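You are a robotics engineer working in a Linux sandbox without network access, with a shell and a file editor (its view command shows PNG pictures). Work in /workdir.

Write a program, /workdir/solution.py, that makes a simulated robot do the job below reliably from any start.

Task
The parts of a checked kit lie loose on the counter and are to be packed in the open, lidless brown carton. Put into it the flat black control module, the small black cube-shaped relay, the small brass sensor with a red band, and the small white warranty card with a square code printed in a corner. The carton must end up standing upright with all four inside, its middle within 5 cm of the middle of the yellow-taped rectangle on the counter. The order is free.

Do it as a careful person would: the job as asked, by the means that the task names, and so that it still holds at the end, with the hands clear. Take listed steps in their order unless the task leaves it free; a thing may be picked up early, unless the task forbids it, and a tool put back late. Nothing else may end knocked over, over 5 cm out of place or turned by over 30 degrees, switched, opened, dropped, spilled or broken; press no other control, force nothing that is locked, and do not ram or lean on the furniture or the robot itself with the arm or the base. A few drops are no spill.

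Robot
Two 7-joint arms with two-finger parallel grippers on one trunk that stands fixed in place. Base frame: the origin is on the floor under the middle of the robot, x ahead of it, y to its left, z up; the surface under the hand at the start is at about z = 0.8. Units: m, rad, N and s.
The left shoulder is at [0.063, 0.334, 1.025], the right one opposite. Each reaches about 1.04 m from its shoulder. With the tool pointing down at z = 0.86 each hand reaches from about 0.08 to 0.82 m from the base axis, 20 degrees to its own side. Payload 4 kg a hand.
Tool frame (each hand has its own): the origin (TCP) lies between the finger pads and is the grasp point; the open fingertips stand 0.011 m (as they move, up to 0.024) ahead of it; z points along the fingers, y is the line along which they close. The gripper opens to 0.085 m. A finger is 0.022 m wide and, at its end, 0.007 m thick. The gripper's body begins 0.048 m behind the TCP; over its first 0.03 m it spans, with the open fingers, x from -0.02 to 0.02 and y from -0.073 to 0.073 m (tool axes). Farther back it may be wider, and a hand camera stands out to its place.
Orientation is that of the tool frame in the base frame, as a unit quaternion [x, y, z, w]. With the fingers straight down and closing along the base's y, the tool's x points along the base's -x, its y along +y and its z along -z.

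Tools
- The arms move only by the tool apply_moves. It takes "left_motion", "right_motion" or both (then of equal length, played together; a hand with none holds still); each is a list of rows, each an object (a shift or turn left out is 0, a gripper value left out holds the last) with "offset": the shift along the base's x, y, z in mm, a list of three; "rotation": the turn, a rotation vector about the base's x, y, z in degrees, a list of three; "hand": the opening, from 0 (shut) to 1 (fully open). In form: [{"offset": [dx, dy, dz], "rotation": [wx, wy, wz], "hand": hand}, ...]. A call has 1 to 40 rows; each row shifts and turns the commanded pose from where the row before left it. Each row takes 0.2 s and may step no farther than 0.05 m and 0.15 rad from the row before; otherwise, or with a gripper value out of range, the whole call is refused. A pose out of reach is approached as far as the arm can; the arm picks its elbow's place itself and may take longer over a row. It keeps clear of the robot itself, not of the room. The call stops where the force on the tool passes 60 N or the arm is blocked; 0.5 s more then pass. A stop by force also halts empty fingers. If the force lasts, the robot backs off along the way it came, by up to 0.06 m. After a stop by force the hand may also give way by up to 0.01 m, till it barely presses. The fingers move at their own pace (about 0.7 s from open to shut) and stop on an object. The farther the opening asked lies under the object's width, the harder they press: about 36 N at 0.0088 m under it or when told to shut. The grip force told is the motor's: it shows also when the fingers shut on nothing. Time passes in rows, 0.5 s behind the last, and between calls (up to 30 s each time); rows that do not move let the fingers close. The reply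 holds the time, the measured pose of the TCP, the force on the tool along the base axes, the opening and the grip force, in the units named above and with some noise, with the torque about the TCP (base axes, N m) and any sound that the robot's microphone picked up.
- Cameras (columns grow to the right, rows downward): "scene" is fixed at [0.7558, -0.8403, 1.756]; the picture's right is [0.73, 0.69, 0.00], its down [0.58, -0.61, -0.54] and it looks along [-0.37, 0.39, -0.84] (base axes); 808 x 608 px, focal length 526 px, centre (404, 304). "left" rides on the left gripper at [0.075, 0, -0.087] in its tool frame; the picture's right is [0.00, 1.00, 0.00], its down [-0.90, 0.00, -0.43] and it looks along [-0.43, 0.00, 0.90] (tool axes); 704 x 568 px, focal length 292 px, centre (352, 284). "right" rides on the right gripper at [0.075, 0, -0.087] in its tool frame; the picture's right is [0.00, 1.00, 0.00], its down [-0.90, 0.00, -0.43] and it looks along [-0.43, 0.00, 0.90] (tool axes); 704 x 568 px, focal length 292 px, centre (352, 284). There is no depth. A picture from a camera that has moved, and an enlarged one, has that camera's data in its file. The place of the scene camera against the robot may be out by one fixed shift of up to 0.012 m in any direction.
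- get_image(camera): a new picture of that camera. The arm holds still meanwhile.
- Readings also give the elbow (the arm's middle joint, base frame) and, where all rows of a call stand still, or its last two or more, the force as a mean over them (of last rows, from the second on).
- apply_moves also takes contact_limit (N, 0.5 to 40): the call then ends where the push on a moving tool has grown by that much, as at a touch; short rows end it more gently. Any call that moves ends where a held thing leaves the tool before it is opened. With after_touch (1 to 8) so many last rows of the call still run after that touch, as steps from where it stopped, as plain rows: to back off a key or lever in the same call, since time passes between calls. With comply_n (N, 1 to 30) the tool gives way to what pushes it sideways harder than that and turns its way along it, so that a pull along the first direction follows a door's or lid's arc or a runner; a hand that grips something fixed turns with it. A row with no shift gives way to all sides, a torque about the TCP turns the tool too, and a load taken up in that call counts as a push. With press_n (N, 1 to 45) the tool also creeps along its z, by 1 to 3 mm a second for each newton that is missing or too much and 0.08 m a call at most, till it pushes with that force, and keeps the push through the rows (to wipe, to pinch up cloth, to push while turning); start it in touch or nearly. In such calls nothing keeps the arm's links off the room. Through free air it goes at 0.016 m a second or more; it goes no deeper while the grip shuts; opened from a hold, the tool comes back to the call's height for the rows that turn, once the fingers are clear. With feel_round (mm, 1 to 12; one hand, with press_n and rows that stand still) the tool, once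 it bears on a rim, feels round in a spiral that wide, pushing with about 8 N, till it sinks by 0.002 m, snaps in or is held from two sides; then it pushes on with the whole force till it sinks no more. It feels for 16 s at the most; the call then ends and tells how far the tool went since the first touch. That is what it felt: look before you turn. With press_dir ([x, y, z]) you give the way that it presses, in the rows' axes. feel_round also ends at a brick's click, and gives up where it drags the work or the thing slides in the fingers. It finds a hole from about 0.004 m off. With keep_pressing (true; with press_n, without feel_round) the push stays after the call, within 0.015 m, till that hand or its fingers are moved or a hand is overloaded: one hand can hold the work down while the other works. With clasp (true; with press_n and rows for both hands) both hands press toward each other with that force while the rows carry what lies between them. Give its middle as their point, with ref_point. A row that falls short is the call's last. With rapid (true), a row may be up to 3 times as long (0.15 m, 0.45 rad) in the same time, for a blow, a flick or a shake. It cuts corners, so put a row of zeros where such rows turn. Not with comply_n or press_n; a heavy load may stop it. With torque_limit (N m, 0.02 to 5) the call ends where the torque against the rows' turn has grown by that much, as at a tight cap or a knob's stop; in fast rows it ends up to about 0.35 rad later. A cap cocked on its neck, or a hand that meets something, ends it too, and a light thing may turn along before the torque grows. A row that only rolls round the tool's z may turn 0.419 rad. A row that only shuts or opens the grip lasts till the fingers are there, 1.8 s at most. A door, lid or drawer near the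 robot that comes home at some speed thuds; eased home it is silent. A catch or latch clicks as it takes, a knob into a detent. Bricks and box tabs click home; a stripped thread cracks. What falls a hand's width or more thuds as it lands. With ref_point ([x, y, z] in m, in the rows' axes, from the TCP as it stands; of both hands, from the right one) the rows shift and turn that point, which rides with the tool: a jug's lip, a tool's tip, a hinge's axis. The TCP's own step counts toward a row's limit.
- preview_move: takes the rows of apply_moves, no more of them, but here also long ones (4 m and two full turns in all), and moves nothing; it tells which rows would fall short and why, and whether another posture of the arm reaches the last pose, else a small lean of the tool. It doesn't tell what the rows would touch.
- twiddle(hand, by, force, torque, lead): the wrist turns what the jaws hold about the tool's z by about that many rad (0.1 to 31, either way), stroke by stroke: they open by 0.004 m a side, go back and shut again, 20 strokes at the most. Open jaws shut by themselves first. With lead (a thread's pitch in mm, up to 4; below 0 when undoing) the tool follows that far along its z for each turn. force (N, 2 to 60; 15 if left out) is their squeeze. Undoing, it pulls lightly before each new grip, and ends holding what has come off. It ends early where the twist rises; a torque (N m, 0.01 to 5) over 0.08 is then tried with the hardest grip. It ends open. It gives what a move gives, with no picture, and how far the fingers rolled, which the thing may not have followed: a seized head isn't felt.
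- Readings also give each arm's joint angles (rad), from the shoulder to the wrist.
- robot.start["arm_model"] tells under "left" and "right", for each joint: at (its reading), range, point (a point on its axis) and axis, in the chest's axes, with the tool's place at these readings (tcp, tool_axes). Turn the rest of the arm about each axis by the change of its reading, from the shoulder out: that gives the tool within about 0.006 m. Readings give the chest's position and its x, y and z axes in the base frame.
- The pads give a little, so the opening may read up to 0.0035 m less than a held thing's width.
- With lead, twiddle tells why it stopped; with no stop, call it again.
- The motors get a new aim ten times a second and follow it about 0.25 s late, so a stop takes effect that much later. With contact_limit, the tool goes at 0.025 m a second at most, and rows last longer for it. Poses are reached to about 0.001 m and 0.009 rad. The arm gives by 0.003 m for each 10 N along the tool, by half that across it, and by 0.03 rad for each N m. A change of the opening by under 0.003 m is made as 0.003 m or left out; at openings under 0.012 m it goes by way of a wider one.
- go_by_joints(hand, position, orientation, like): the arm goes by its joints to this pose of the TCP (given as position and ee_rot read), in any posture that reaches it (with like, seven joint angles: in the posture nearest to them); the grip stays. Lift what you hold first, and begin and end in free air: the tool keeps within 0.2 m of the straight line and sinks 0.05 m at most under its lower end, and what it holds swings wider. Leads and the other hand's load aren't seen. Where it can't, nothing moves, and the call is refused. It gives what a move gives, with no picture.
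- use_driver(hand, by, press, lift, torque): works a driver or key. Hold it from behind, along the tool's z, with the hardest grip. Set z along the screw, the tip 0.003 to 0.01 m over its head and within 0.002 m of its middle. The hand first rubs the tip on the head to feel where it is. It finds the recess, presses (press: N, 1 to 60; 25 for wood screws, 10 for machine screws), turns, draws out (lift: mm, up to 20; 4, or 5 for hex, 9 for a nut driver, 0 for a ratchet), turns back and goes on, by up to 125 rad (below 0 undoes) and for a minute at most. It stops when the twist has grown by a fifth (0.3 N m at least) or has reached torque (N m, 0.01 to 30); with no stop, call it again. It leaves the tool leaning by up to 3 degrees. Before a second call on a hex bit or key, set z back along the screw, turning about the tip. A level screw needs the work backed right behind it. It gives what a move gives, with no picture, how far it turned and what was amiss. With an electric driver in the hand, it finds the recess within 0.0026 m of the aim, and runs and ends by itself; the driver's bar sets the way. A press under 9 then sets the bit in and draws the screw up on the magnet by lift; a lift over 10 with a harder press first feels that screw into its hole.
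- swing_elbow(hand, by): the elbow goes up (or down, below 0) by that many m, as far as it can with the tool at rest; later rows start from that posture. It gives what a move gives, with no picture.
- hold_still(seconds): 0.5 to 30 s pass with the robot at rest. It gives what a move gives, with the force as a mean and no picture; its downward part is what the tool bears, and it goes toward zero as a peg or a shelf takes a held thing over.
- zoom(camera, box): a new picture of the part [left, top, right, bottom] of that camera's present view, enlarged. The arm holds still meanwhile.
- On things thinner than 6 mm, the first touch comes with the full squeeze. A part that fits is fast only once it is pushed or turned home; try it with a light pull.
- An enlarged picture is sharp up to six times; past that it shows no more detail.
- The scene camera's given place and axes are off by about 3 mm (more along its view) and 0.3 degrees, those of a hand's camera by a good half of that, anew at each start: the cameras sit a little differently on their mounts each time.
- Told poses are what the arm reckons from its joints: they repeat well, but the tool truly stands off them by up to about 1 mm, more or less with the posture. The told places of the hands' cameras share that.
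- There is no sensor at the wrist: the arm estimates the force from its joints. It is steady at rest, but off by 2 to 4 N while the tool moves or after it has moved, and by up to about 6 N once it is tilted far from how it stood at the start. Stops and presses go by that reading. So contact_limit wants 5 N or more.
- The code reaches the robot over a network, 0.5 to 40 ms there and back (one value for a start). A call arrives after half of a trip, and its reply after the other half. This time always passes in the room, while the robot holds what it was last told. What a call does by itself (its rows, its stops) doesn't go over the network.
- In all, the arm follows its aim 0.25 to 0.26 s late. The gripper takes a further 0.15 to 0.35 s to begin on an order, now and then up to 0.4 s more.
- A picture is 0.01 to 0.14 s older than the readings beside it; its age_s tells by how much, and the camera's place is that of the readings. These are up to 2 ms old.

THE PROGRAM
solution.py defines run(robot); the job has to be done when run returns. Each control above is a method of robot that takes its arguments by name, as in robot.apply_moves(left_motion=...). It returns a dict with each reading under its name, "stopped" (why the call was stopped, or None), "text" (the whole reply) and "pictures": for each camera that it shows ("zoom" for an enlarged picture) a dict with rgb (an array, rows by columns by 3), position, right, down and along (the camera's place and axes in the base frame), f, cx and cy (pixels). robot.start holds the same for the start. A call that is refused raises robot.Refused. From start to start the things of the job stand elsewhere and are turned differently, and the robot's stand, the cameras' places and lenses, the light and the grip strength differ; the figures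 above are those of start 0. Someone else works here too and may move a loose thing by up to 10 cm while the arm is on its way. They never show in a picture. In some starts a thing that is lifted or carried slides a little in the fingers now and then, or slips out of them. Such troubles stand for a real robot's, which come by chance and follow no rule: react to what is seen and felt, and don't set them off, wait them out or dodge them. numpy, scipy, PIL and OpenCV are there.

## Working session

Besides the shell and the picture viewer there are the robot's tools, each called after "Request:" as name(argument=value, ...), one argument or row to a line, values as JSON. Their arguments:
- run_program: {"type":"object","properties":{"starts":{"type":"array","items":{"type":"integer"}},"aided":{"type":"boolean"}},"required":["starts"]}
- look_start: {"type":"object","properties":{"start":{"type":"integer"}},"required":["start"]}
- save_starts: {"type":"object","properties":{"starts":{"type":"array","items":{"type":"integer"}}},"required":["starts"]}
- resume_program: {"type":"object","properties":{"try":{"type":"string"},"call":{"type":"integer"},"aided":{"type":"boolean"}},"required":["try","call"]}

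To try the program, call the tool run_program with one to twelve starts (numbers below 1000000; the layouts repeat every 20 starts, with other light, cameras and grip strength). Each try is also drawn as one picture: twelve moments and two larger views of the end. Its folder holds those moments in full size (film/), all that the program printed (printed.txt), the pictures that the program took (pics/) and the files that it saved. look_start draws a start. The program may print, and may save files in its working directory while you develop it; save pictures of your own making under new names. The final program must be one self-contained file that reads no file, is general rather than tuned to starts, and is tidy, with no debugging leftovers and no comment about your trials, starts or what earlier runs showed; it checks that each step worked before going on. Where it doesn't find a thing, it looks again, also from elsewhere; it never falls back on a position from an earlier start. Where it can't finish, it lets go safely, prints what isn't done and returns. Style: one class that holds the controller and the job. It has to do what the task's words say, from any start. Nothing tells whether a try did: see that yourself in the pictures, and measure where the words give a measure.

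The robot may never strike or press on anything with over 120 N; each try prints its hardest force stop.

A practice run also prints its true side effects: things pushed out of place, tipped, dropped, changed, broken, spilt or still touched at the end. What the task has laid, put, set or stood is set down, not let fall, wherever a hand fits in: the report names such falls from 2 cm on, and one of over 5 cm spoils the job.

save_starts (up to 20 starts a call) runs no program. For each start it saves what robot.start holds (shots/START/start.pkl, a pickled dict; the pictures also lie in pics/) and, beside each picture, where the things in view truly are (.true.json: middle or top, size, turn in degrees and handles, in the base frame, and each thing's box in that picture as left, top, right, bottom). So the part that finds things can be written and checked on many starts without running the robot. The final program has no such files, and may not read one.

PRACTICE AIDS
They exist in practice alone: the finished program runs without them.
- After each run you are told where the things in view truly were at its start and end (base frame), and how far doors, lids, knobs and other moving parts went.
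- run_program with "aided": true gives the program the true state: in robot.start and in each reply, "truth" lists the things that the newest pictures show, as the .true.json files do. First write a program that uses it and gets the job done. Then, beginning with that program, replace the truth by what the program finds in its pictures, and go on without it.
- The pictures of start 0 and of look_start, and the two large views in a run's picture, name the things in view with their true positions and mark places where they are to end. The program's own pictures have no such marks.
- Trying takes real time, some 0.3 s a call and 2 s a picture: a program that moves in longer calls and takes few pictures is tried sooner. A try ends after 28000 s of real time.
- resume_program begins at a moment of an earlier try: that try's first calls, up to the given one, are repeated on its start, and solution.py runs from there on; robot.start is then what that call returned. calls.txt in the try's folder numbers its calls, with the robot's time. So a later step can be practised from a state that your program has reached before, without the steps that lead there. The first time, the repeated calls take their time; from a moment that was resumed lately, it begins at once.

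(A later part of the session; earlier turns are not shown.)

Request:
run_program(
  starts=[200,201,202,203,204,205,206,207,208,209],
)

```text
start 200: the program ran to its end; ended at 300 s after 156 calls; force stops 0; side effects: none; picture: runs/012_start200/film.png
truly, at the start (base frame, m): control module M 4108 middle [0.313, -0.124, 0.813], turned -33.0 degrees; open carton middle [0.385, -0.428, 0.844], turned -178.0 degrees; relay middle [0.326, -0.305, 0.813], turned -95.0 degrees; temperature sensor middle [0.508, -0.586, 0.809], turned 94.0 degrees; warranty card middle [0.37, -0.63, 0.8], its own corners [[0.313, -0.6, 0.8], [0.36, -0.694, 0.8], [0.427, -0.66, 0.8], [0.38, -0.566, 0.8]], 100% lying open; packing area top [0.595, -0.61, 0.8], turned -90.0 degrees; right catch middle [0.598, 0.042, 0.844], turned to 0.0 degrees (shut 0.0, open 110.0); cable lug middle [0.575, -0.067, 0.812], turned 69.0 degrees; cable lug middle [0.56, -0.096, 0.811], turned -95.0 degrees; cable lug middle [0.561, -0.09, 0.808], turned -27.0 degrees; cable lug middle [0.586, -0.083, 0.807], turned -44.0 degrees; cable lug middle [0.601, -0.089, 0.815], turned 156.0 degrees; cable lug middle [0.572, -0.122, 0.815], turned 172.0 degrees; cable lug middle [0.566, -0.098, 0.804], turned -139.0 degrees; cable lug middle [0.615, -0.077, 0.806], turned -7.0 degrees; cable lug middle [0.568, -0.111, 0.807], turned 96.0 degrees
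truly, at the end (base frame, m): control module M 4108 middle [0.595, -0.63, 0.817], turned 0.0 degrees; open carton middle [0.595, -0.609, 0.844], turned -90.0 degrees; relay middle [0.566, -0.557, 0.817], turned 91.0 degrees; temperature sensor middle [0.623, -0.554, 0.813], turned -90.0 degrees; warranty card middle [0.602, -0.628, 0.83], its own corners [[0.566, -0.575, 0.83], [0.564, -0.68, 0.83], [0.639, -0.681, 0.83], [0.641, -0.576, 0.83]], 100% lying open; packing area top [0.595, -0.61, 0.8], turned -90.0 degrees; weighing tub middle [0.74, -0.55, 0.843], turned -90.0 degrees; organiser lid middle [0.502, 0.337, 0.884], turned to 147.0 degrees (shut 0.0, open 140.0); goods-in pad middle [0.595, -0.82, 0.804], turned 180.0 degrees; mailer left dust flap middle [0.807, -0.7, 0.844], turned to 0.6 degrees (shut -11.0, open 85.0); mailer tuck flap middle [0.725, -0.799, 0.838], turned to 0.5 degrees (shut -17.0, open 90.0); open organiser middle [0.36, 0.338, 0.821], turned -90.0 degrees; mailer tab middle [0.722, -0.82, 0.85], turned to 0.0 degrees (shut 0.0, open 150.0); tub of nuts middle [0.85, -0.59, 0.843], turned -90.0 degrees; marker pen middle [0.7, -0.32, 0.809], turned -85.0 degrees; test button middle [0.824, -0.418, 0.855], slid to -0.0 (shut 0.0, open 0.003)
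truly, parts that move: right catch turns from 0 (shut) to 110 (open) degrees: 0 at the start, 0 to 110 on the way, 0 at the end; organiser lid turns from 0 (shut) to 140 (open) degrees: 147 at the start, 147 to 147 on the way, 147 at the end; left catch turns from 0 (shut) to 110 (open) degrees: 0 at the start, 0 to 0 on the way, 0 at the end; organiser lid turns from 0 (shut) to 140 (open) degrees: -0 at the start, -0 to -0 on the way, -0 at the end; organiser lid turns from 0 (shut) to 140 (open) degrees: 147 at the start, -0 to 147 on the way, 147 at the end; mailer tab turns from 0 (shut) to 150 (open) degrees: 0 at the start, 0 to 0 on the way, 0 at the end; mailer tuck flap turns from -17 (shut) to 90 (open) degrees: 0.5 at the start, 0.5 to 0.5 on the way, 0.5 at the end; mailer left dust flap turns from -11 (shut) to 85 (open) degrees: 0.6 at the start, 0.6 to 0.6 on the way, 0.6 at the end
All four are in the carton, and it stands in the rectangle.

start 201: the program ran to its end; ended at 316 s after 175 calls; force stops 0; side effects: none; picture: runs/012_start201/film.png
truly, at the start (base frame, m): control module M 4108 middle [0.344, -0.153, 0.813], turned -170.0 degrees; open carton middle [0.524, -0.247, 0.844], turned -84.0 degrees; relay middle [0.663, -0.337, 0.813], turned -125.0 degrees; temperature sensor middle [0.722, -0.53, 0.809], turned -20.0 degrees; warranty card middle [0.42, -0.58, 0.8], its own corners [[0.363, -0.55, 0.8], [0.41, -0.644, 0.8], [0.477, -0.61, 0.8], [0.43, -0.516, 0.8]], 100% lying open; packing area top [0.645, -0.56, 0.8], turned -90.0 degrees; cable lug middle [0.61, -0.046, 0.811], turned -95.0 degrees; cable lug middle [0.611, -0.04, 0.808], turned -27.0 degrees; cable lug middle [0.625, -0.017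, 0.812], turned 69.0 degrees; cable lug middle [0.622, -0.071, 0.815], turned 172.0 degrees; cable lug middle [0.618, -0.061, 0.807], turned 96.0 degrees; right catch middle [0.648, 0.092, 0.844], turned to 0.0 degrees (shut 0.0, open 110.0); cable lug middle [0.616, -0.048, 0.804], turned -139.0 degrees; cable lug middle [0.636, -0.033, 0.807], turned -44.0 degrees; cable lug middle [0.629, -0.064, 0.807], turned 95.0 degrees; cable lug middle [0.639, -0.071, 0.811], turned 127.0 degrees
truly, at the end (base frame, m): control module M 4108 middle [0.645, -0.581, 0.817], turned -180.0 degrees; open carton middle [0.645, -0.561, 0.844], turned -90.0 degrees; relay middle [0.619, -0.506, 0.817], turned -90.0 degrees; temperature sensor middle [0.672, -0.512, 0.813], turned -1.0 degrees; warranty card middle [0.652, -0.58, 0.83], its own corners [[0.615, -0.527, 0.83], [0.615, -0.632, 0.83], [0.69, -0.632, 0.83], [0.69, -0.527, 0.83]], 100% lying open; packing area top [0.645, -0.56, 0.8], turned -90.0 degrees; weighing tub middle [0.79, -0.5, 0.843], turned -90.0 degrees; organiser lid middle [0.552, 0.387, 0.884], turned to 147.0 degrees (shut 0.0, open 140.0); goods-in pad middle [0.645, -0.77, 0.804], turned 180.0 degrees; right catch middle [0.324, 0.314, 0.83], turned to 110.0 degrees (shut 0.0, open 110.0); mailer tuck flap middle [0.775, -0.749, 0.838], turned to 0.5 degrees (shut -17.0, open 90.0); mailer tab middle [0.772, -0.77, 0.85], turned to 0.0 degrees (shut 0.0, open 150.0); tub of nuts middle [0.9, -0.54, 0.843], turned -90.0 degrees; open organiser middle [0.41, 0.388, 0.821], turned -90.0 degrees; test button middle [0.874, -0.368, 0.855], slid to -0.0 (shut 0.0, open 0.003); marker pen middle [0.75, -0.27, 0.809], turned -85.0 degrees
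truly, parts that move: right catch turns from 0 (shut) to 110 (open) degrees: 0 at the start, 0 to 110 on the way, 110 at the end; organiser lid turns from 0 (shut) to 140 (open) degrees: 147 at the start, 147 to 147 on the way, 147 at the end; right catch turns from 0 (shut) to 110 (open) degrees: 110 at the start, 110 to 110 on the way, 110 at the end; left catch turns from 0 (shut) to 110 (open) degrees: 0 at the start, 0 to 110 on the way, 0 at the end; right catch turns from 0 (shut) to 110 (open) degrees: 0 at the start, 0 to 0 on the way, 0 at the end; box lid turns from 0 (shut) to 125 (open) degrees: -0 at the start, -0 to -0 on the way, -0 at the end; mailer tab turns from 0 (shut) to 150 (open) degrees: 0 at the start, 0 to 0 on the way, 0 at the end; mailer tuck flap turns from -17 (shut) to 90 (open) degrees: 0.5 at the start, 0.5 to 0.5 on the way, 0.5 at the end
Setback: the sensor slipped out of the jaws.
All four are in the carton, and it stands in the rectangle.

start 202: the program ran to its end; ended at 310 s after 170 calls; force stops 0; side effects: none; picture: runs/012_start202/film.png
truly, at the start (base frame, m): control module M 4108 middle [0.291, -0.395, 0.813], turned -168.0 degrees; open carton middle [0.472, -0.413, 0.844], turned 166.0 degrees; relay middle [0.434, -0.194, 0.813], turned -148.0 degrees; temperature sensor middle [0.485, -0.55, 0.809], turned 103.0 degrees; warranty card middle [0.37, -0.63, 0.8], its own corners [[0.313, -0.6, 0.8], [0.36, -0.694, 0.8], [0.427, -0.66, 0.8], [0.38, -0.566, 0.8]], 100% lying open; packing area top [0.595, -0.61, 0.8], turned -90.0 degrees; right catch middle [0.598, 0.042, 0.844], turned to 0.0 degrees (shut 0.0, open 110.0); cable lug middle [0.575, -0.067, 0.812], turned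 69.0 degrees; cable lug middle [0.56, -0.096, 0.811], turned -95.0 degrees; cable lug middle [0.561, -0.09, 0.808], turned -27.0 degrees; cable lug middle [0.586, -0.083, 0.807], turned -44.0 degrees; cable lug middle [0.601, -0.089, 0.815], turned 156.0 degrees; cable lug middle [0.615, -0.077, 0.806], turned -7.0 degrees; cable lug middle [0.566, -0.098, 0.804], turned -139.0 degrees; organiser lid middle [0.662, 0.127, 0.845], turned to -0.0 degrees (shut 0.0, open 140.0); cable lug middle [0.572, -0.122, 0.815], turned 172.0 degrees
truly, at the end (base frame, m): control module M 4108 middle [0.596, -0.629, 0.817], turned 0.0 degrees; open carton middle [0.596, -0.609, 0.844], turned 90.0 degrees; relay middle [0.567, -0.556, 0.817], turned 90.0 degrees; temperature sensor middle [0.623, -0.555, 0.813], turned 89.0 degrees; warranty card middle [0.601, -0.629, 0.83], its own corners [[0.565, -0.576, 0.83], [0.563, -0.681, 0.83], [0.638, -0.682, 0.83], [0.64, -0.577, 0.83]], 100% lying open; packing area top [0.595, -0.61, 0.8], turned -90.0 degrees; weighing tub middle [0.74, -0.55, 0.843], turned -90.0 degrees; organiser lid middle [0.502, 0.337, 0.884], turned to 147.0 degrees (shut 0.0, open 140.0); goods-in pad middle [0.595, -0.82, 0.804], turned 180.0 degrees; mailer tuck flap middle [0.725, -0.799, 0.838], turned to 0.5 degrees (shut -17.0, open 90.0); open organiser middle [0.36, 0.338, 0.821], turned -90.0 degrees; mailer tab middle [0.722, -0.82, 0.85], turned to 0.0 degrees (shut 0.0, open 150.0); tub of nuts middle [0.85, -0.59, 0.843], turned -90.0 degrees; test button middle [0.824, -0.418, 0.855], slid to -0.0 (shut 0.0, open 0.003); marker pen middle [0.7, -0.32, 0.809], turned -85.0 degrees; tester power switch middle [0.819, -0.374, 0.867], turned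 to 0.0 degrees (shut 0.0, open 44.0)
truly, parts that move: right catch turns from 0 (shut) to 110 (open) degrees: 0 at the start, 0 to 110 on the way, 0 at the end; organiser lid turns from 0 (shut) to 140 (open) degrees: -0 at the start, -0 to 147 on the way, 147 at the end; organiser lid turns from 0 (shut) to 140 (open) degrees: 147 at the start, 147 to 147 on the way, 147 at the end; left catch turns from 0 (shut) to 110 (open) degrees: 0 at the start, 0 to 0 on the way, 0 at the end; organiser lid turns from 0 (shut) to 140 (open) degrees: -0 at the start, -0 to -0 on the way, -0 at the end; mailer tab turns from 0 (shut) to 150 (open) degrees: 0 at the start, 0 to 0 on the way, 0 at the end; mailer tuck flap turns from -17 (shut) to 90 (open) degrees: 0.5 at the start, 0.5 to 0.5 on the way, 0.5 at the end; mailer lid turns from 0 (shut) to 125 (open) degrees: -0 at the start, -0 to -0 on the way, -0 at the end
Setback: the sensor is no longer where it was.
All four are in the carton, and it stands in the rectangle.

start 203: the program ran to its end; ended at 300 s after 167 calls; force stops 0; side effects: none; picture: runs/012_start203/film.png
truly, at the start (base frame, m): control module M 4108 middle [0.428, -0.027, 0.813], turned -124.0 degrees; open carton middle [0.45, -0.34, 0.844], turned 92.0 degrees; relay middle [0.682, -0.347, 0.813], turned -3.0 degrees; temperature sensor middle [0.607, -0.218, 0.809], turned -111.0 degrees; warranty card middle [0.47, -0.63, 0.8], its own corners [[0.413, -0.6, 0.8], [0.46, -0.694, 0.8], [0.527, -0.66, 0.8], [0.48, -0.566, 0.8]], 100% lying open; packing area top [0.695, -0.61, 0.8], turned -90.0 degrees; cable lug middle [0.661, -0.09, 0.808], turned -27.0 degrees; cable lug middle [0.66, -0.096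, 0.811], turned -95.0 degrees
truly, at the end (base frame, m): control module M 4108 middle [0.695, -0.633, 0.817], turned 179.0 degrees; open carton middle [0.695, -0.611, 0.844], turned 90.0 degrees; relay middle [0.666, -0.559, 0.817], turned 93.0 degrees; temperature sensor middle [0.725, -0.556, 0.813], turned -90.0 degrees; warranty card middle [0.699, -0.631, 0.83], its own corners [[0.662, -0.578, 0.83], [0.661, -0.683, 0.83], [0.736, -0.684, 0.83], [0.737, -0.579, 0.83]], 100% lying open; packing area top [0.695, -0.61, 0.8], turned -90.0 degrees; weighing tub middle [0.84, -0.55, 0.843], turned -90.0 degrees; right catch middle [0.374, 0.264, 0.83], turned to 110.0 degrees (shut 0.0, open 110.0); goods-in pad middle [0.695, -0.82, 0.804], turned 180.0 degrees; mailer tuck flap middle [0.825, -0.799, 0.838], turned to 0.5 degrees (shut -17.0, open 90.0); organiser lid middle [0.602, 0.337, 0.884], turned to 147.0 degrees (shut 0.0, open 140.0); left catch middle [0.375, 0.414, 0.83], turned to 110.0 degrees (shut 0.0, open 110.0); mailer tab middle [0.822, -0.82, 0.85], turned to 0.0 degrees (shut 0.0, open 150.0); open organiser middle [0.46, 0.338, 0.821], turned -90.0 degrees; tub of nuts middle [0.95, -0.59, 0.843], turned -90.0 degrees; test button middle [0.924, -0.418, 0.855], slid to -0.0 (shut 0.0, open 0.003)
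truly, parts that move: right catch turns from 0 (shut) to 110 (open) degrees: 110 at the start, 0 to 110 on the way, 110 at the end; organiser lid turns from 0 (shut) to 140 (open) degrees: 147 at the start, -0 to 147 on the way, 147 at the end; left catch turns from 0 (shut) to 110 (open) degrees: 110 at the start, 110 to 110 on the way, 110 at the end; box lid turns from 0 (shut) to 125 (open) degrees: -0 at the start, -0 to -0 on the way, -0 at the end; left catch turns from 0 (shut) to 110 (open) degrees: 0 at the start, 0 to 0 on the way, 0 at the end; mailer tab turns from 0 (shut) to 150 (open) degrees: 0 at the start, 0 to 0 on the way, 0 at the end; mailer tuck flap turns from -17 (shut) to 90 (open) degrees: 0.5 at the start, 0.5 to 0.5 on the way, 0.5 at the end; left catch turns from 0 (shut) to 110 (open) degrees: 110 at the start, 0 to 110 on the way, 110 at the end
Setback: the relay is no longer where it was.
All four are in the carton, and it stands in the rectangle.

start 204: the program ran to its end; ended at 305 s after 156 calls; force stops 0; side effects: none; picture: runs/012_start204/film.png
truly, at the start (base frame, m): control module M 4108 middle [0.341, -0.153, 0.813], turned 75.0 degrees; open carton middle [0.557, -0.375, 0.844], turned -15.0 degrees; relay middle [0.639, -0.177, 0.813], turned 170.0 degrees; temperature sensor middle [0.655, -0.588, 0.809], turned -61.0 degrees; warranty card middle [0.42, -0.63, 0.8], its own corners [[0.363, -0.6, 0.8], [0.41, -0.694, 0.8], [0.477, -0.66, 0.8], [0.43, -0.566, 0.8]], 100% lying open; packing area top [0.645, -0.61, 0.8], turned -90.0 degrees; cable lug middle [0.61, -0.096, 0.811], turned -95.0 degrees; cable lug middle [0.611, -0.09, 0.808], turned -27.0 degrees; cable lug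 middle [0.625, -0.067, 0.812], turned 69.0 degrees
truly, at the end (base frame, m): control module M 4108 middle [0.643, -0.628, 0.817], turned 0.0 degrees; open carton middle [0.644, -0.614, 0.844], turned -90.0 degrees; relay middle [0.611, -0.56, 0.817], turned 91.0 degrees; temperature sensor middle [0.668, -0.563, 0.813], turned -89.0 degrees; warranty card middle [0.645, -0.632, 0.83], its own corners [[0.608, -0.579, 0.83], [0.607, -0.684, 0.83], [0.682, -0.685, 0.83], [0.683, -0.58, 0.83]], 100% lying open; packing area top [0.645, -0.61, 0.8], turned -90.0 degrees; weighing tub middle [0.79, -0.55, 0.843], turned -90.0 degrees; organiser lid middle [0.552, 0.337, 0.884], turned to 147.0 degrees (shut 0.0, open 140.0); goods-in pad middle [0.645, -0.82, 0.804], turned 180.0 degrees; mailer tuck flap middle [0.775, -0.799, 0.838], turned to 0.5 degrees (shut -17.0, open 90.0); right catch middle [0.324, 0.264, 0.83], turned to 110.0 degrees (shut 0.0, open 110.0); mailer tab middle [0.772, -0.82, 0.85], turned to 0.0 degrees (shut 0.0, open 150.0); open organiser middle [0.41, 0.338, 0.821], turned -90.0 degrees; tub of nuts middle [0.9, -0.59, 0.843], turned -90.0 degrees; left catch middle [0.325, 0.414, 0.83], turned to 110.0 degrees (shut 0.0, open 110.0); test button middle [0.874, -0.418, 0.855], slid to -0.0 (shut 0.0, open 0.003)
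truly, parts that move: organiser lid turns from 0 (shut) to 140 (open) degrees: 147 at the start, -0 to 147 on the way, 147 at the end; right catch turns from 0 (shut) to 110 (open) degrees: 110 at the start, 0 to 110 on the way, 110 at the end; left catch turns from 0 (shut) to 110 (open) degrees: 110 at the start, 110 to 110 on the way, 110 at the end; left catch turns from 0 (shut) to 110 (open) degrees: 0 at the start, 0 to 0 on the way, 0 at the end; box lid turns from 0 (shut) to 125 (open) degrees: -0 at the start, -0 to -0 on the way, -0 at the end; mailer tab turns from 0 (shut) to 150 (open) degrees: 0 at the start, 0 to 0 on the way, 0 at the end; mailer tuck flap turns from -17 (shut) to 90 (open) degrees: 0.5 at the start, 0.5 to 0.5 on the way, 0.5 at the end; mailer lid turns from 0 (shut) to 125 (open) degrees: -0 at the start, -0 to -0 on the way, -0 at the end
All four are in the carton, and it stands in the rectangle.

start 205: the program ran to its end; ended at 277 s after 153 calls; force stops 0; side effects: none; picture: runs/012_start205/film.png
truly, at the start (base frame, m): control module M 4108 middle [0.557, -0.177, 0.813], turned 160.0 degrees; open carton middle [0.544, -0.367, 0.844], turned -93.0 degrees; relay middle [0.699, -0.458, 0.813], turned -109.0 degrees; temperature sensor middle [0.733, -0.533, 0.809], turned 106.0 degrees; warranty card middle [0.47, -0.63, 0.8], its own corners [[0.413, -0.6, 0.8], [0.46, -0.694, 0.8], [0.527, -0.66, 0.8], [0.48, -0.566, 0.8]], 100% lying open; packing area top [0.695, -0.61, 0.8], turned -90.0 degrees; cable lug middle [0.66, -0.096, 0.811], turned -95.0 degrees; right catch middle [0.698, 0.042, 0.844], turned to 0.0 degrees (shut 0.0, open 110.0); cable lug middle [0.661, -0.09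, 0.808], turned -27.0 degrees; cable lug middle [0.675, -0.067, 0.812], turned 69.0 degrees; cable lug middle [0.672, -0.122, 0.815], turned 172.0 degrees; cable lug middle [0.666, -0.098, 0.804], turned -139.0 degrees; cable lug middle [0.686, -0.083, 0.807], turned -44.0 degrees; cable lug middle [0.668, -0.111, 0.807], turned 96.0 degrees; cable lug middle [0.679, -0.114, 0.807], turned 95.0 degrees; cable lug middle [0.701, -0.089, 0.815], turned 156.0 degrees
truly, at the end (base frame, m): control module M 4108 middle [0.696, -0.64, 0.817], turned -179.0 degrees; open carton middle [0.696, -0.611, 0.844], turned -90.0 degrees; relay middle [0.67, -0.56, 0.817], turned -94.0 degrees; temperature sensor middle [0.713, -0.557, 0.813], turned 93.0 degrees; warranty card middle [0.7, -0.63, 0.83], its own corners [[0.662, -0.578, 0.829], [0.662, -0.682, 0.83], [0.737, -0.683, 0.83], [0.737, -0.578, 0.829]], 100% lying open; packing area top [0.695, -0.61, 0.8], turned -90.0 degrees; weighing tub middle [0.84, -0.55, 0.843], turned -90.0 degrees; goods-in pad middle [0.695, -0.82, 0.804], turned 180.0 degrees; right catch middle [0.374, 0.264, 0.83], turned to 110.0 degrees (shut 0.0, open 110.0); organiser lid middle [0.602, 0.337, 0.884], turned to 147.0 degrees (shut 0.0, open 140.0); mailer tab middle [0.822, -0.82, 0.85], turned to 0.0 degrees (shut 0.0, open 150.0); tub of nuts middle [0.95, -0.59, 0.843], turned -90.0 degrees; open organiser middle [0.46, 0.338, 0.821], turned -90.0 degrees; test button middle [0.924, -0.418, 0.855], slid to -0.0 (shut 0.0, open 0.003); marker pen middle [0.8, -0.32, 0.809], turned -85.0 degrees; tester power switch middle [0.919, -0.374, 0.867], turned to 0.0 degrees (shut 0.0, open 44.0)
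truly, parts that move: right catch turns from 0 (shut) to 110 (open) degrees: 0 at the start, 0 to 110 on the way, 110 at the end; organiser lid turns from 0 (shut) to 140 (open) degrees: 147 at the start, -0 to 147 on the way, 147 at the end; box lid turns from 0 (shut) to 125 (open) degrees: -0 at the start, -0 to -0 on the way, -0 at the end; left catch turns from 0 (shut) to 110 (open) degrees: 0 at the start, 0 to 110 on the way, 0 at the end; mailer tab turns from 0 (shut) to 150 (open) degrees: 0 at the start, 0 to 0 on the way, 0 at the end; mailer lid turns from 0 (shut) to 125 (open) degrees: -0 at the start, -0 to -0 on the way, -0 at the end; mailer tuck flap turns from -17 (shut) to 90 (open) degrees: 0.5 at the start, 0.5 to 0.5 on the way, 0.5 at the end; test button slides from 0 (shut) to 3 (open) mm: -0 at the start, -0 to -0 on the way, -0 at the end
All four are in the carton, and it stands in the rectangle.

start 206: the program ran to its end; ended at 279 s after 153 calls; force stops 0; side effects: none; picture: runs/012_start206/film.png
truly, at the start (base frame, m): control module M 4108 middle [0.416, -0.157, 0.813], turned -23.0 degrees; open carton middle [0.336, -0.406, 0.844], turned -99.0 degrees; relay middle [0.527, -0.187, 0.813], turned -124.0 degrees; temperature sensor middle [0.604, -0.373, 0.809], turned -46.0 degrees; warranty card middle [0.37, -0.63, 0.8], its own corners [[0.313, -0.6, 0.8], [0.36, -0.694, 0.8], [0.427, -0.66, 0.8], [0.38, -0.566, 0.8]], 100% lying open; packing area top [0.595, -0.61, 0.8], turned -90.0 degrees; right catch middle [0.598, 0.042, 0.844], turned to 0.0 degrees (shut 0.0, open 110.0); cable lug middle [0.56, -0.096, 0.811], turned -95.0 degrees; cable lug middle [0.575, -0.067, 0.812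], turned 69.0 degrees; cable lug middle [0.561, -0.09, 0.808], turned -27.0 degrees; cable lug middle [0.572, -0.122, 0.815], turned 172.0 degrees; cable lug middle [0.566, -0.098, 0.804], turned -139.0 degrees; cable lug middle [0.568, -0.111, 0.807], turned 96.0 degrees; cable lug middle [0.586, -0.083, 0.807], turned -44.0 degrees; cable lug middle [0.579, -0.114, 0.807], turned 95.0 degrees; cable lug middle [0.601, -0.089, 0.815], turned 156.0 degrees
truly, at the end (base frame, m): control module M 4108 middle [0.594, -0.63, 0.817], turned 0.0 degrees; open carton middle [0.593, -0.61, 0.844], turned -90.0 degrees; relay middle [0.566, -0.555, 0.817], turned -90.0 degrees; temperature sensor middle [0.622, -0.552, 0.813], turned -90.0 degrees; warranty card middle [0.6, -0.63, 0.83], its own corners [[0.563, -0.577, 0.83], [0.563, -0.682, 0.83], [0.638, -0.682, 0.83], [0.638, -0.577, 0.83]], 99% lying open; packing area top [0.595, -0.61, 0.8], turned -90.0 degrees; weighing tub middle [0.74, -0.55, 0.843], turned -90.0 degrees; organiser lid middle [0.502, 0.337, 0.884], turned to 147.0 degrees (shut 0.0, open 140.0); goods-in pad middle [0.595, -0.82, 0.804], turned 180.0 degrees; mailer tuck flap middle [0.725, -0.799, 0.838], turned to 0.5 degrees (shut -17.0, open 90.0); open organiser middle [0.36, 0.338, 0.821], turned -90.0 degrees; mailer tab middle [0.722, -0.82, 0.85], turned to 0.0 degrees (shut 0.0, open 150.0); right catch middle [0.274, 0.264, 0.83], turned to 110.0 degrees (shut 0.0, open 110.0); tub of nuts middle [0.85, -0.59, 0.843], turned -90.0 degrees; test button middle [0.824, -0.418, 0.855], slid to -0.0 (shut 0.0, open 0.003); marker pen middle [0.7, -0.32, 0.809], turned -85.0 degrees
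truly, parts that move: right catch turns from 0 (shut) to 110 (open) degrees: 0 at the start, 0 to 110 on the way, 110 at the end; organiser lid turns from 0 (shut) to 140 (open) degrees: 147 at the start, 147 to 147 on the way, 147 at the end; left catch turns from 0 (shut) to 110 (open) degrees: 0 at the start, 0 to 0 on the way, 0 at the end; box lid turns from 0 (shut) to 125 (open) degrees: -0 at the start, -0 to -0 on the way, -0 at the end; calculator equals key slides from 0 (shut) to 2 (open) mm: -0 at the start, -0 to -0 on the way, -0 at the end; calculator plus key slides from 0 (shut) to 2 (open) mm: -0 at the start, -0 to -0 on the way, -0 at the end; calculator minus key slides from 0 (shut) to 2 (open) mm: -0 at the start, -0 to -0 on the way, -0 at the end; organiser lid turns from 0 (shut) to 140 (open) degrees: -0 at the start, -0 to -0 on the way, -0 at the end
All four are in the carton, and it stands in the rectangle.

start 207: the program ran to its end; ended at 327 s after 179 calls; force stops 0; side effects: none; picture: runs/012_start207/film.png
truly, at the start (base frame, m): control module M 4108 middle [0.327, -0.106, 0.813], turned 148.0 degrees; open carton middle [0.402, -0.383, 0.844], turned 177.0 degrees; relay middle [0.477, -0.139, 0.813], turned 94.0 degrees; temperature sensor middle [0.641, -0.42, 0.809], turned 33.0 degrees; warranty card middle [0.37, -0.63, 0.8], its own corners [[0.313, -0.6, 0.8], [0.36, -0.694, 0.8], [0.427, -0.66, 0.8], [0.38, -0.566, 0.8]], 100% lying open; packing area top [0.595, -0.61, 0.8], turned -90.0 degrees; right catch middle [0.598, 0.042, 0.844], turned to 0.0 degrees (shut 0.0, open 110.0); cable lug middle [0.575, -0.067, 0.812], turned 69.0 degrees; cable lug middle [0.56, -0.096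, 0.811], turned -95.0 degrees; cable lug middle [0.561, -0.09, 0.808], turned -27.0 degrees; cable lug middle [0.586, -0.083, 0.807], turned -44.0 degrees; cable lug middle [0.572, -0.122, 0.815], turned 172.0 degrees; cable lug middle [0.566, -0.098, 0.804], turned -139.0 degrees; cable lug middle [0.601, -0.089, 0.815], turned 156.0 degrees; cable lug middle [0.568, -0.111, 0.807], turned 96.0 degrees; cable lug middle [0.579, -0.114, 0.807], turned 95.0 degrees
truly, at the end (base frame, m): control module M 4108 middle [0.595, -0.631, 0.817], turned -1.0 degrees; open carton middle [0.595, -0.612, 0.844], turned 90.0 degrees; relay middle [0.567, -0.558, 0.817], turned 90.0 degrees; temperature sensor middle [0.622, -0.557, 0.813], turned 89.0 degrees; warranty card middle [0.597, -0.632, 0.83], its own corners [[0.56, -0.579, 0.83], [0.558, -0.684, 0.83], [0.633, -0.685, 0.83], [0.635, -0.58, 0.83]], 100% lying open; packing area top [0.595, -0.61, 0.8], turned -90.0 degrees; weighing tub middle [0.74, -0.55, 0.843], turned -90.0 degrees; organiser lid middle [0.502, 0.337, 0.884], turned to 147.0 degrees (shut 0.0, open 140.0); goods-in pad middle [0.595, -0.82, 0.804], turned 180.0 degrees; mailer tuck flap middle [0.725, -0.799, 0.838], turned to 0.5 degrees (shut -17.0, open 90.0); mailer tab middle [0.722, -0.82, 0.85], turned to 0.0 degrees (shut 0.0, open 150.0); open organiser middle [0.36, 0.338, 0.821], turned -90.0 degrees; right catch middle [0.274, 0.264, 0.83], turned to 110.0 degrees (shut 0.0, open 110.0); tub of nuts middle [0.85, -0.59, 0.843], turned -90.0 degrees; test button middle [0.824, -0.418, 0.855], slid to -0.0 (shut 0.0, open 0.003); marker pen middle [0.7, -0.32, 0.809], turned -85.0 degrees
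truly, parts that move: right catch turns from 0 (shut) to 110 (open) degrees: 0 at the start, 0 to 110 on the way, 110 at the end; organiser lid turns from 0 (shut) to 140 (open) degrees: 147 at the start, 147 to 147 on the way, 147 at the end; left catch turns from 0 (shut) to 110 (open) degrees: 0 at the start, 0 to 0 on the way, 0 at the end; box lid turns from 0 (shut) to 125 (open) degrees: -0 at the start, -0 to -0 on the way, -0 at the end; calculator minus key slides from 0 (shut) to 2 (open) mm: -0 at the start, -0 to -0 on the way, -0 at the end; organiser lid turns from 0 (shut) to 140 (open) degrees: -0 at the start, -0 to -0 on the way, -0 at the end; calculator double zero key slides from 0 (shut) to 2 (open) mm: -0 at the start, -0 to -0 on the way, -0 at the end; calculator times key slides from 0 (shut) to 2 (open) mm: -0 at the start, -0 to -0 on the way, -0 at the end
Setback: the sensor slipped out of the jaws.
All four are in the carton, and it stands in the rectangle.

start 208: the program ran to its end; ended at 288 s after 155 calls; force stops 0; side effects: none; picture: runs/012_start208/film.png
truly, at the start (base frame, m): control module M 4108 middle [0.478, 0.037, 0.813], turned -69.0 degrees; open carton middle [0.516, -0.314, 0.844], turned 1.0 degrees; relay middle [0.555, -0.068, 0.813], turned 20.0 degrees; temperature sensor middle [0.744, -0.228, 0.809], turned -172.0 degrees; warranty card middle [0.47, -0.58, 0.8], its own corners [[0.413, -0.55, 0.8], [0.46, -0.644, 0.8], [0.527, -0.61, 0.8], [0.48, -0.516, 0.8]], 100% lying open; packing area top [0.695, -0.56, 0.8], turned -90.0 degrees; cable lug middle [0.66, -0.046, 0.811], turned -95.0 degrees; cable lug middle [0.661, -0.04, 0.808], turned -27.0 degrees; cable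 lug middle [0.675, -0.017, 0.812], turned 69.0 degrees; cable lug middle [0.672, -0.072, 0.815], turned 172.0 degrees; cable lug middle [0.668, -0.061, 0.807], turned 96.0 degrees; cable lug middle [0.666, -0.048, 0.804], turned -139.0 degrees; cable lug middle [0.686, -0.033, 0.807], turned -44.0 degrees; cable lug middle [0.679, -0.064, 0.807], turned 95.0 degrees; cable lug middle [0.689, -0.071, 0.811], turned 127.0 degrees; right catch middle [0.698, 0.092, 0.844], turned to 0.0 degrees (shut 0.0, open 110.0)
truly, at the end (base frame, m): control module M 4108 middle [0.695, -0.581, 0.817], turned 0.0 degrees; open carton middle [0.695, -0.561, 0.844], turned 90.0 degrees; relay middle [0.668, -0.507, 0.817], turned 90.0 degrees; temperature sensor middle [0.729, -0.506, 0.813], turned -91.0 degrees; warranty card middle [0.704, -0.582, 0.83], its own corners [[0.667, -0.528, 0.83], [0.665, -0.633, 0.83], [0.74, -0.635, 0.83], [0.742, -0.53, 0.83]], 100% lying open; packing area top [0.695, -0.56, 0.8], turned -90.0 degrees; weighing tub middle [0.84, -0.5, 0.843], turned -90.0 degrees; goods-in pad middle [0.695, -0.77, 0.804], turned 180.0 degrees; mailer tuck flap middle [0.825, -0.749, 0.838], turned to 0.5 degrees (shut -17.0, open 90.0); mailer tab middle [0.822, -0.77, 0.85], turned to 0.0 degrees (shut 0.0, open 150.0); organiser lid middle [0.602, 0.387, 0.884], turned to 147.0 degrees (shut 0.0, open 140.0); tub of nuts middle [0.95, -0.54, 0.843], turned -90.0 degrees; test button middle [0.924, -0.368, 0.855], slid to -0.0 (shut 0.0, open 0.003); marker pen middle [0.8, -0.27, 0.809], turned -85.0 degrees; open organiser middle [0.46, 0.388, 0.821], turned -90.0 degrees; tester power switch middle [0.919, -0.324, 0.867], turned to 0.0 degrees (shut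 0.0, open 44.0)
truly, parts that move: right catch turns from 0 (shut) to 110 (open) degrees: 0 at the start, 0 to 110 on the way, 0 at the end; organiser lid turns from 0 (shut) to 140 (open) degrees: 147 at the start, 147 to 147 on the way, 147 at the end; left catch turns from 0 (shut) to 110 (open) degrees: 0 at the start, 0 to 110 on the way, 0 at the end; mailer tab turns from 0 (shut) to 150 (open) degrees: 0 at the start, 0 to 0 on the way, 0 at the end; mailer tuck flap turns from -17 (shut) to 90 (open) degrees: 0.5 at the start, 0.5 to 0.5 on the way, 0.5 at the end; mailer lid turns from 0 (shut) to 125 (open) degrees: -0 at the start, -0 to -0 on the way, -0 at the end; test button slides from 0 (shut) to 3 (open) mm: -0 at the start, -0 to -0 on the way, -0 at the end; tester power switch turns from 0 (shut) to 44 (open) degrees: 0 at the start, 0 to 0 on the way, 0 at the end
All four are in the carton, and it stands in the rectangle.

start 209: the program ran to its end; ended at 300 s after 162 calls; force stops 0; side effects: none; picture: runs/012_start209/film.png
truly, at the start (base frame, m): control module M 4108 middle [0.36, -0.073, 0.813], turned -160.0 degrees; open carton middle [0.389, -0.481, 0.844], turned 87.0 degrees; relay middle [0.516, -0.239, 0.813], turned -63.0 degrees; temperature sensor middle [0.729, -0.522, 0.809], turned 169.0 degrees; warranty card middle [0.37, -0.68, 0.8], its own corners [[0.313, -0.65, 0.8], [0.36, -0.744, 0.8], [0.427, -0.71, 0.8], [0.38, -0.616, 0.8]], 100% lying open; packing area top [0.595, -0.66, 0.8], turned -90.0 degrees; right catch middle [0.598, -0.008, 0.844], turned to 0.0 degrees (shut 0.0, open 110.0); left catch middle [0.577, 0.141, 0.844], turned to 0.0 degrees (shut 0.0, open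 110.0); cable lug middle [0.575, -0.117, 0.812], turned 69.0 degrees; organiser lid middle [0.662, 0.077, 0.845], turned to -0.0 degrees (shut 0.0, open 140.0); cable lug middle [0.56, -0.146, 0.811], turned -95.0 degrees; cable lug middle [0.561, -0.14, 0.808], turned -27.0 degrees; cable lug middle [0.586, -0.133, 0.807], turned -44.0 degrees; cable lug middle [0.566, -0.148, 0.804], turned -139.0 degrees; cable lug middle [0.601, -0.139, 0.815], turned 156.0 degrees; cable lug middle [0.572, -0.172, 0.815], turned 172.0 degrees
truly, at the end (base frame, m): control module M 4108 middle [0.595, -0.681, 0.817], turned -179.0 degrees; open carton middle [0.594, -0.661, 0.844], turned 90.0 degrees; relay middle [0.567, -0.607, 0.817], turned -90.0 degrees; temperature sensor middle [0.623, -0.604, 0.813], turned -90.0 degrees; warranty card middle [0.6, -0.68, 0.83], its own corners [[0.563, -0.627, 0.83], [0.562, -0.732, 0.83], [0.637, -0.733, 0.83], [0.638, -0.628, 0.83]], 100% lying open; packing area top [0.595, -0.66, 0.8], turned -90.0 degrees; weighing tub middle [0.74, -0.6, 0.843], turned -90.0 degrees; organiser lid middle [0.502, 0.287, 0.884], turned to 147.0 degrees (shut 0.0, open 140.0); goods-in pad middle [0.595, -0.87, 0.804], turned 180.0 degrees; open organiser middle [0.36, 0.288, 0.821], turned -90.0 degrees; mailer tab middle [0.722, -0.87, 0.85], turned to 0.0 degrees (shut 0.0, open 150.0); tub of nuts middle [0.85, -0.64, 0.843], turned -90.0 degrees; test button middle [0.824, -0.468, 0.855], slid to -0.0 (shut 0.0, open 0.003); left catch middle [0.276, 0.364, 0.83], turned to 110.0 degrees (shut 0.0, open 110.0); marker pen middle [0.7, -0.37, 0.809], turned -85.0 degrees; right catch middle [0.274, 0.214, 0.83], turned to 110.0 degrees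 (shut 0.0, open 110.0)
truly, parts that move: right catch turns from 0 (shut) to 110 (open) degrees: 0 at the start, 0 to 110 on the way, 110 at the end; left catch turns from 0 (shut) to 110 (open) degrees: 0 at the start, 0 to 110 on the way, 110 at the end; organiser lid turns from 0 (shut) to 140 (open) degrees: -0 at the start, -0 to 147 on the way, 147 at the end; left catch turns from 0 (shut) to 110 (open) degrees: 110 at the start, 110 to 110 on the way, 110 at the end; box lid turns from 0 (shut) to 125 (open) degrees: -0 at the start, -0 to -0 on the way, -0 at the end; left catch turns from 0 (shut) to 110 (open) degrees: 0 at the start, 0 to 0 on the way, 0 at the end; calculator plus key slides from 0 (shut) to 2 (open) mm: -0 at the start, -0 to -0 on the way, -0 at the end; calculator point key slides from 0 (shut) to 2 (open) mm: -0 at the start, -0 to -0 on the way, -0 at the end
All four are in the carton, and it stands in the rectangle.
```

View /workdir/runs/012_start201/film.png

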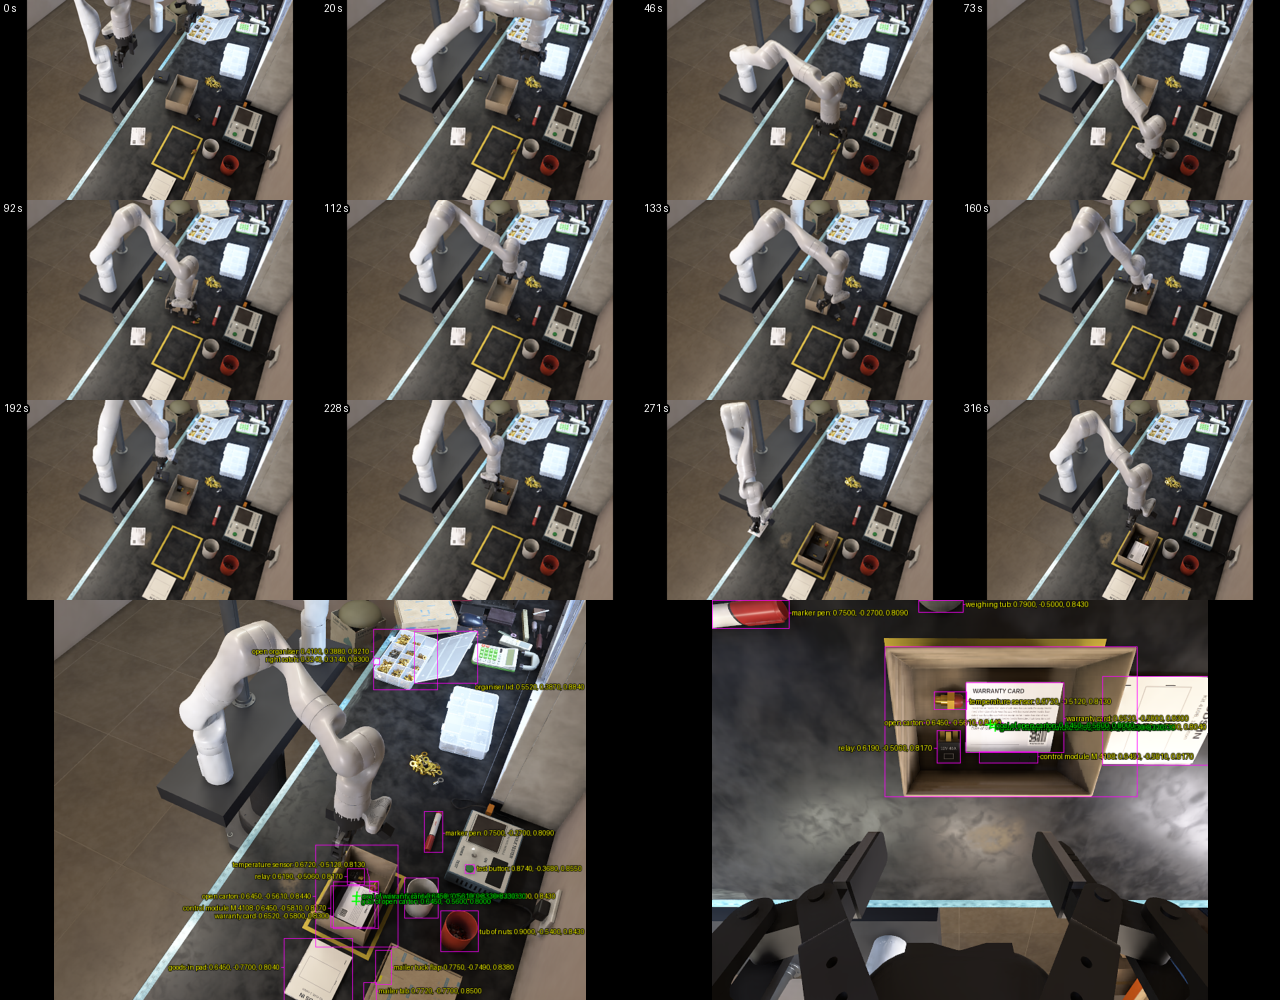

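View /workdir/runs/012_start207/film.png

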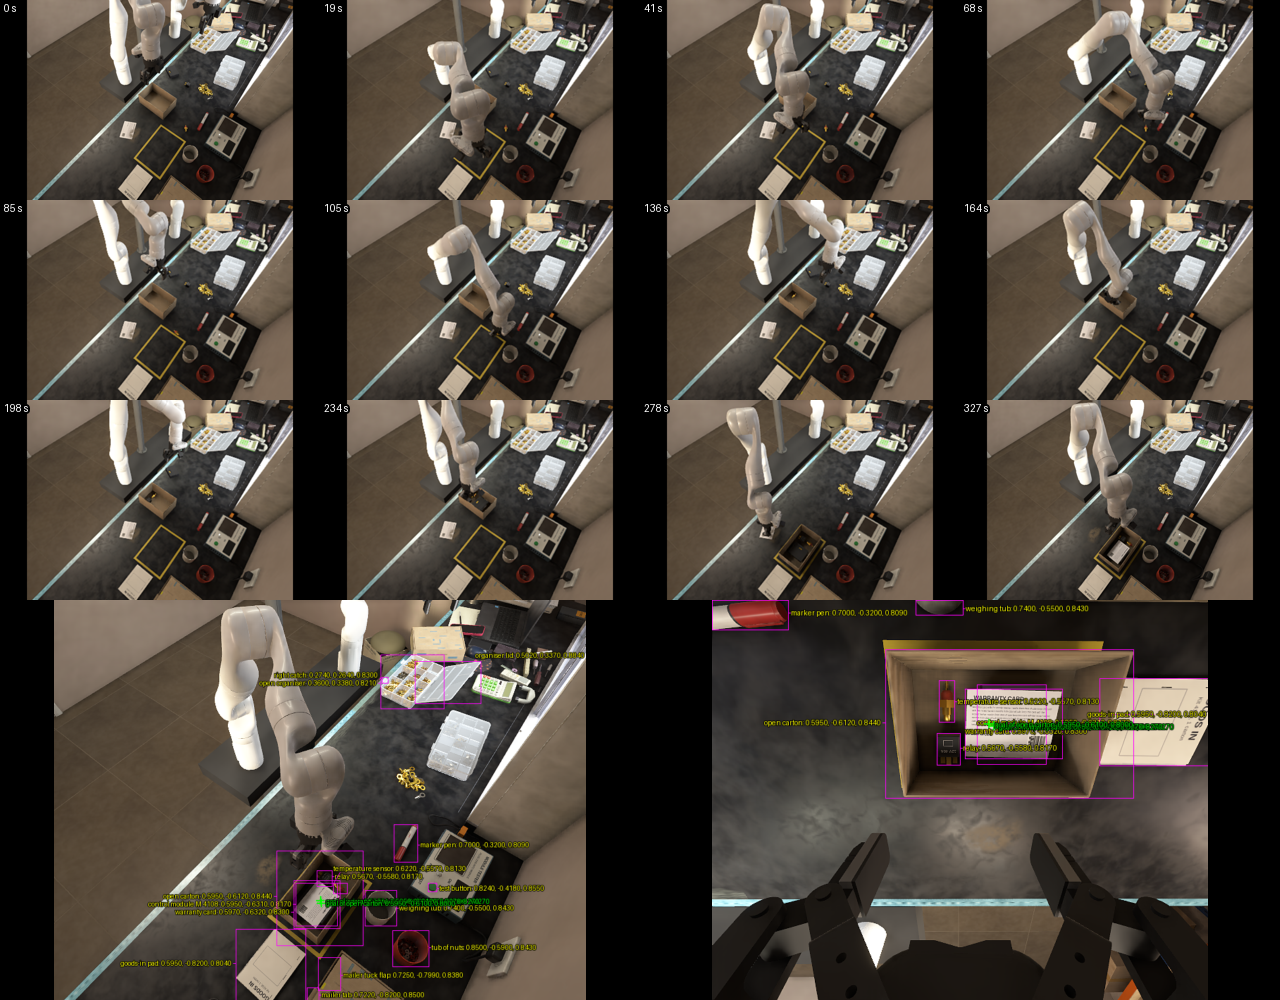

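```bash
cd /workdir; cp solution.py dev/final_v1.py; for s in 201 207; do echo == $s; ls runs/012_start$s; sed -n 15,60p runs/012_start$s/calls.txt | cut -c1-200; done
```

```text
== 201
calls.txt
film
film.png
pics
printed.txt
solution.py
15 20.1 s get_image
16 22.0 s apply_moves
17 22.1 s get_image
18 24.4 s apply_moves
19 24.4 s get_image
20 26.4 s apply_moves
21 26.4 s get_image
22 38.9 s apply_moves
23 39.0 s get_image
24 45.5 s apply_moves
25 45.5 s get_image
26 61.7 s apply_moves
27 61.8 s get_image
28 63.6 s apply_moves
29 63.6 s get_image
30 65.2 s apply_moves
31 65.2 s get_image
32 67.2 s apply_moves
33 70.7 s apply_moves
34 70.7 s get_image
35 73.3 s apply_moves
36 74.7 s apply_moves
37 76.8 s apply_moves
38 78.9 s apply_moves
39 79.6 s apply_moves
40 80.9 s apply_moves
41 84.4 s apply_moves
42 84.4 s get_image
43 86.0 s apply_moves
44 86.0 s get_image
45 91.7 s apply_moves
46 91.7 s get_image
47 93.5 s apply_moves
48 93.5 s get_image
49 95.1 s apply_moves
50 95.2 s get_image
51 97.0 s apply_moves
52 100.8 s apply_moves
53 100.8 s get_image
54 103.2 s apply_moves
55 104.8 s apply_moves
56 107.2 s apply_moves
57 111.5 s apply_moves
58 111.5 s get_image
59 113.2 s apply_moves
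60 117.8 s apply_moves
== 207
calls.txt
film
film.png
pics
printed.txt
solution.py
15 23.1 s get_image
16 25.0 s apply_moves
17 25.1 s get_image
18 27.0 s apply_moves
19 27.1 s get_image
20 29.4 s apply_moves
21 29.4 s get_image
22 31.4 s apply_moves
23 31.4 s get_image
24 41.1 s apply_moves
25 41.2 s get_image
26 47.6 s apply_moves
27 47.6 s get_image
28 62.7 s apply_moves
29 62.8 s get_image
30 64.5 s apply_moves
31 64.5 s get_image
32 66.1 s apply_moves
33 66.1 s get_image
34 68.1 s apply_moves
35 71.7 s apply_moves
36 71.7 s get_image
37 74.2 s apply_moves
38 75.5 s apply_moves
39 77.2 s apply_moves
40 77.9 s apply_moves
41 79.2 s apply_moves
42 81.8 s apply_moves
43 82.9 s apply_moves
44 85.0 s go_by_joints
45 86.2 s apply_moves
46 86.2 s get_image
47 87.8 s apply_moves
48 87.8 s get_image
49 92.4 s apply_moves
50 92.5 s get_image
51 94.2 s apply_moves
52 94.2 s get_image
53 95.8 s apply_moves
54 95.8 s get_image
55 98.8 s apply_moves
56 102.3 s apply_moves
57 102.3 s get_image
58 105.0 s apply_moves
59 106.2 s apply_moves
60 108.3 s apply_moves
```

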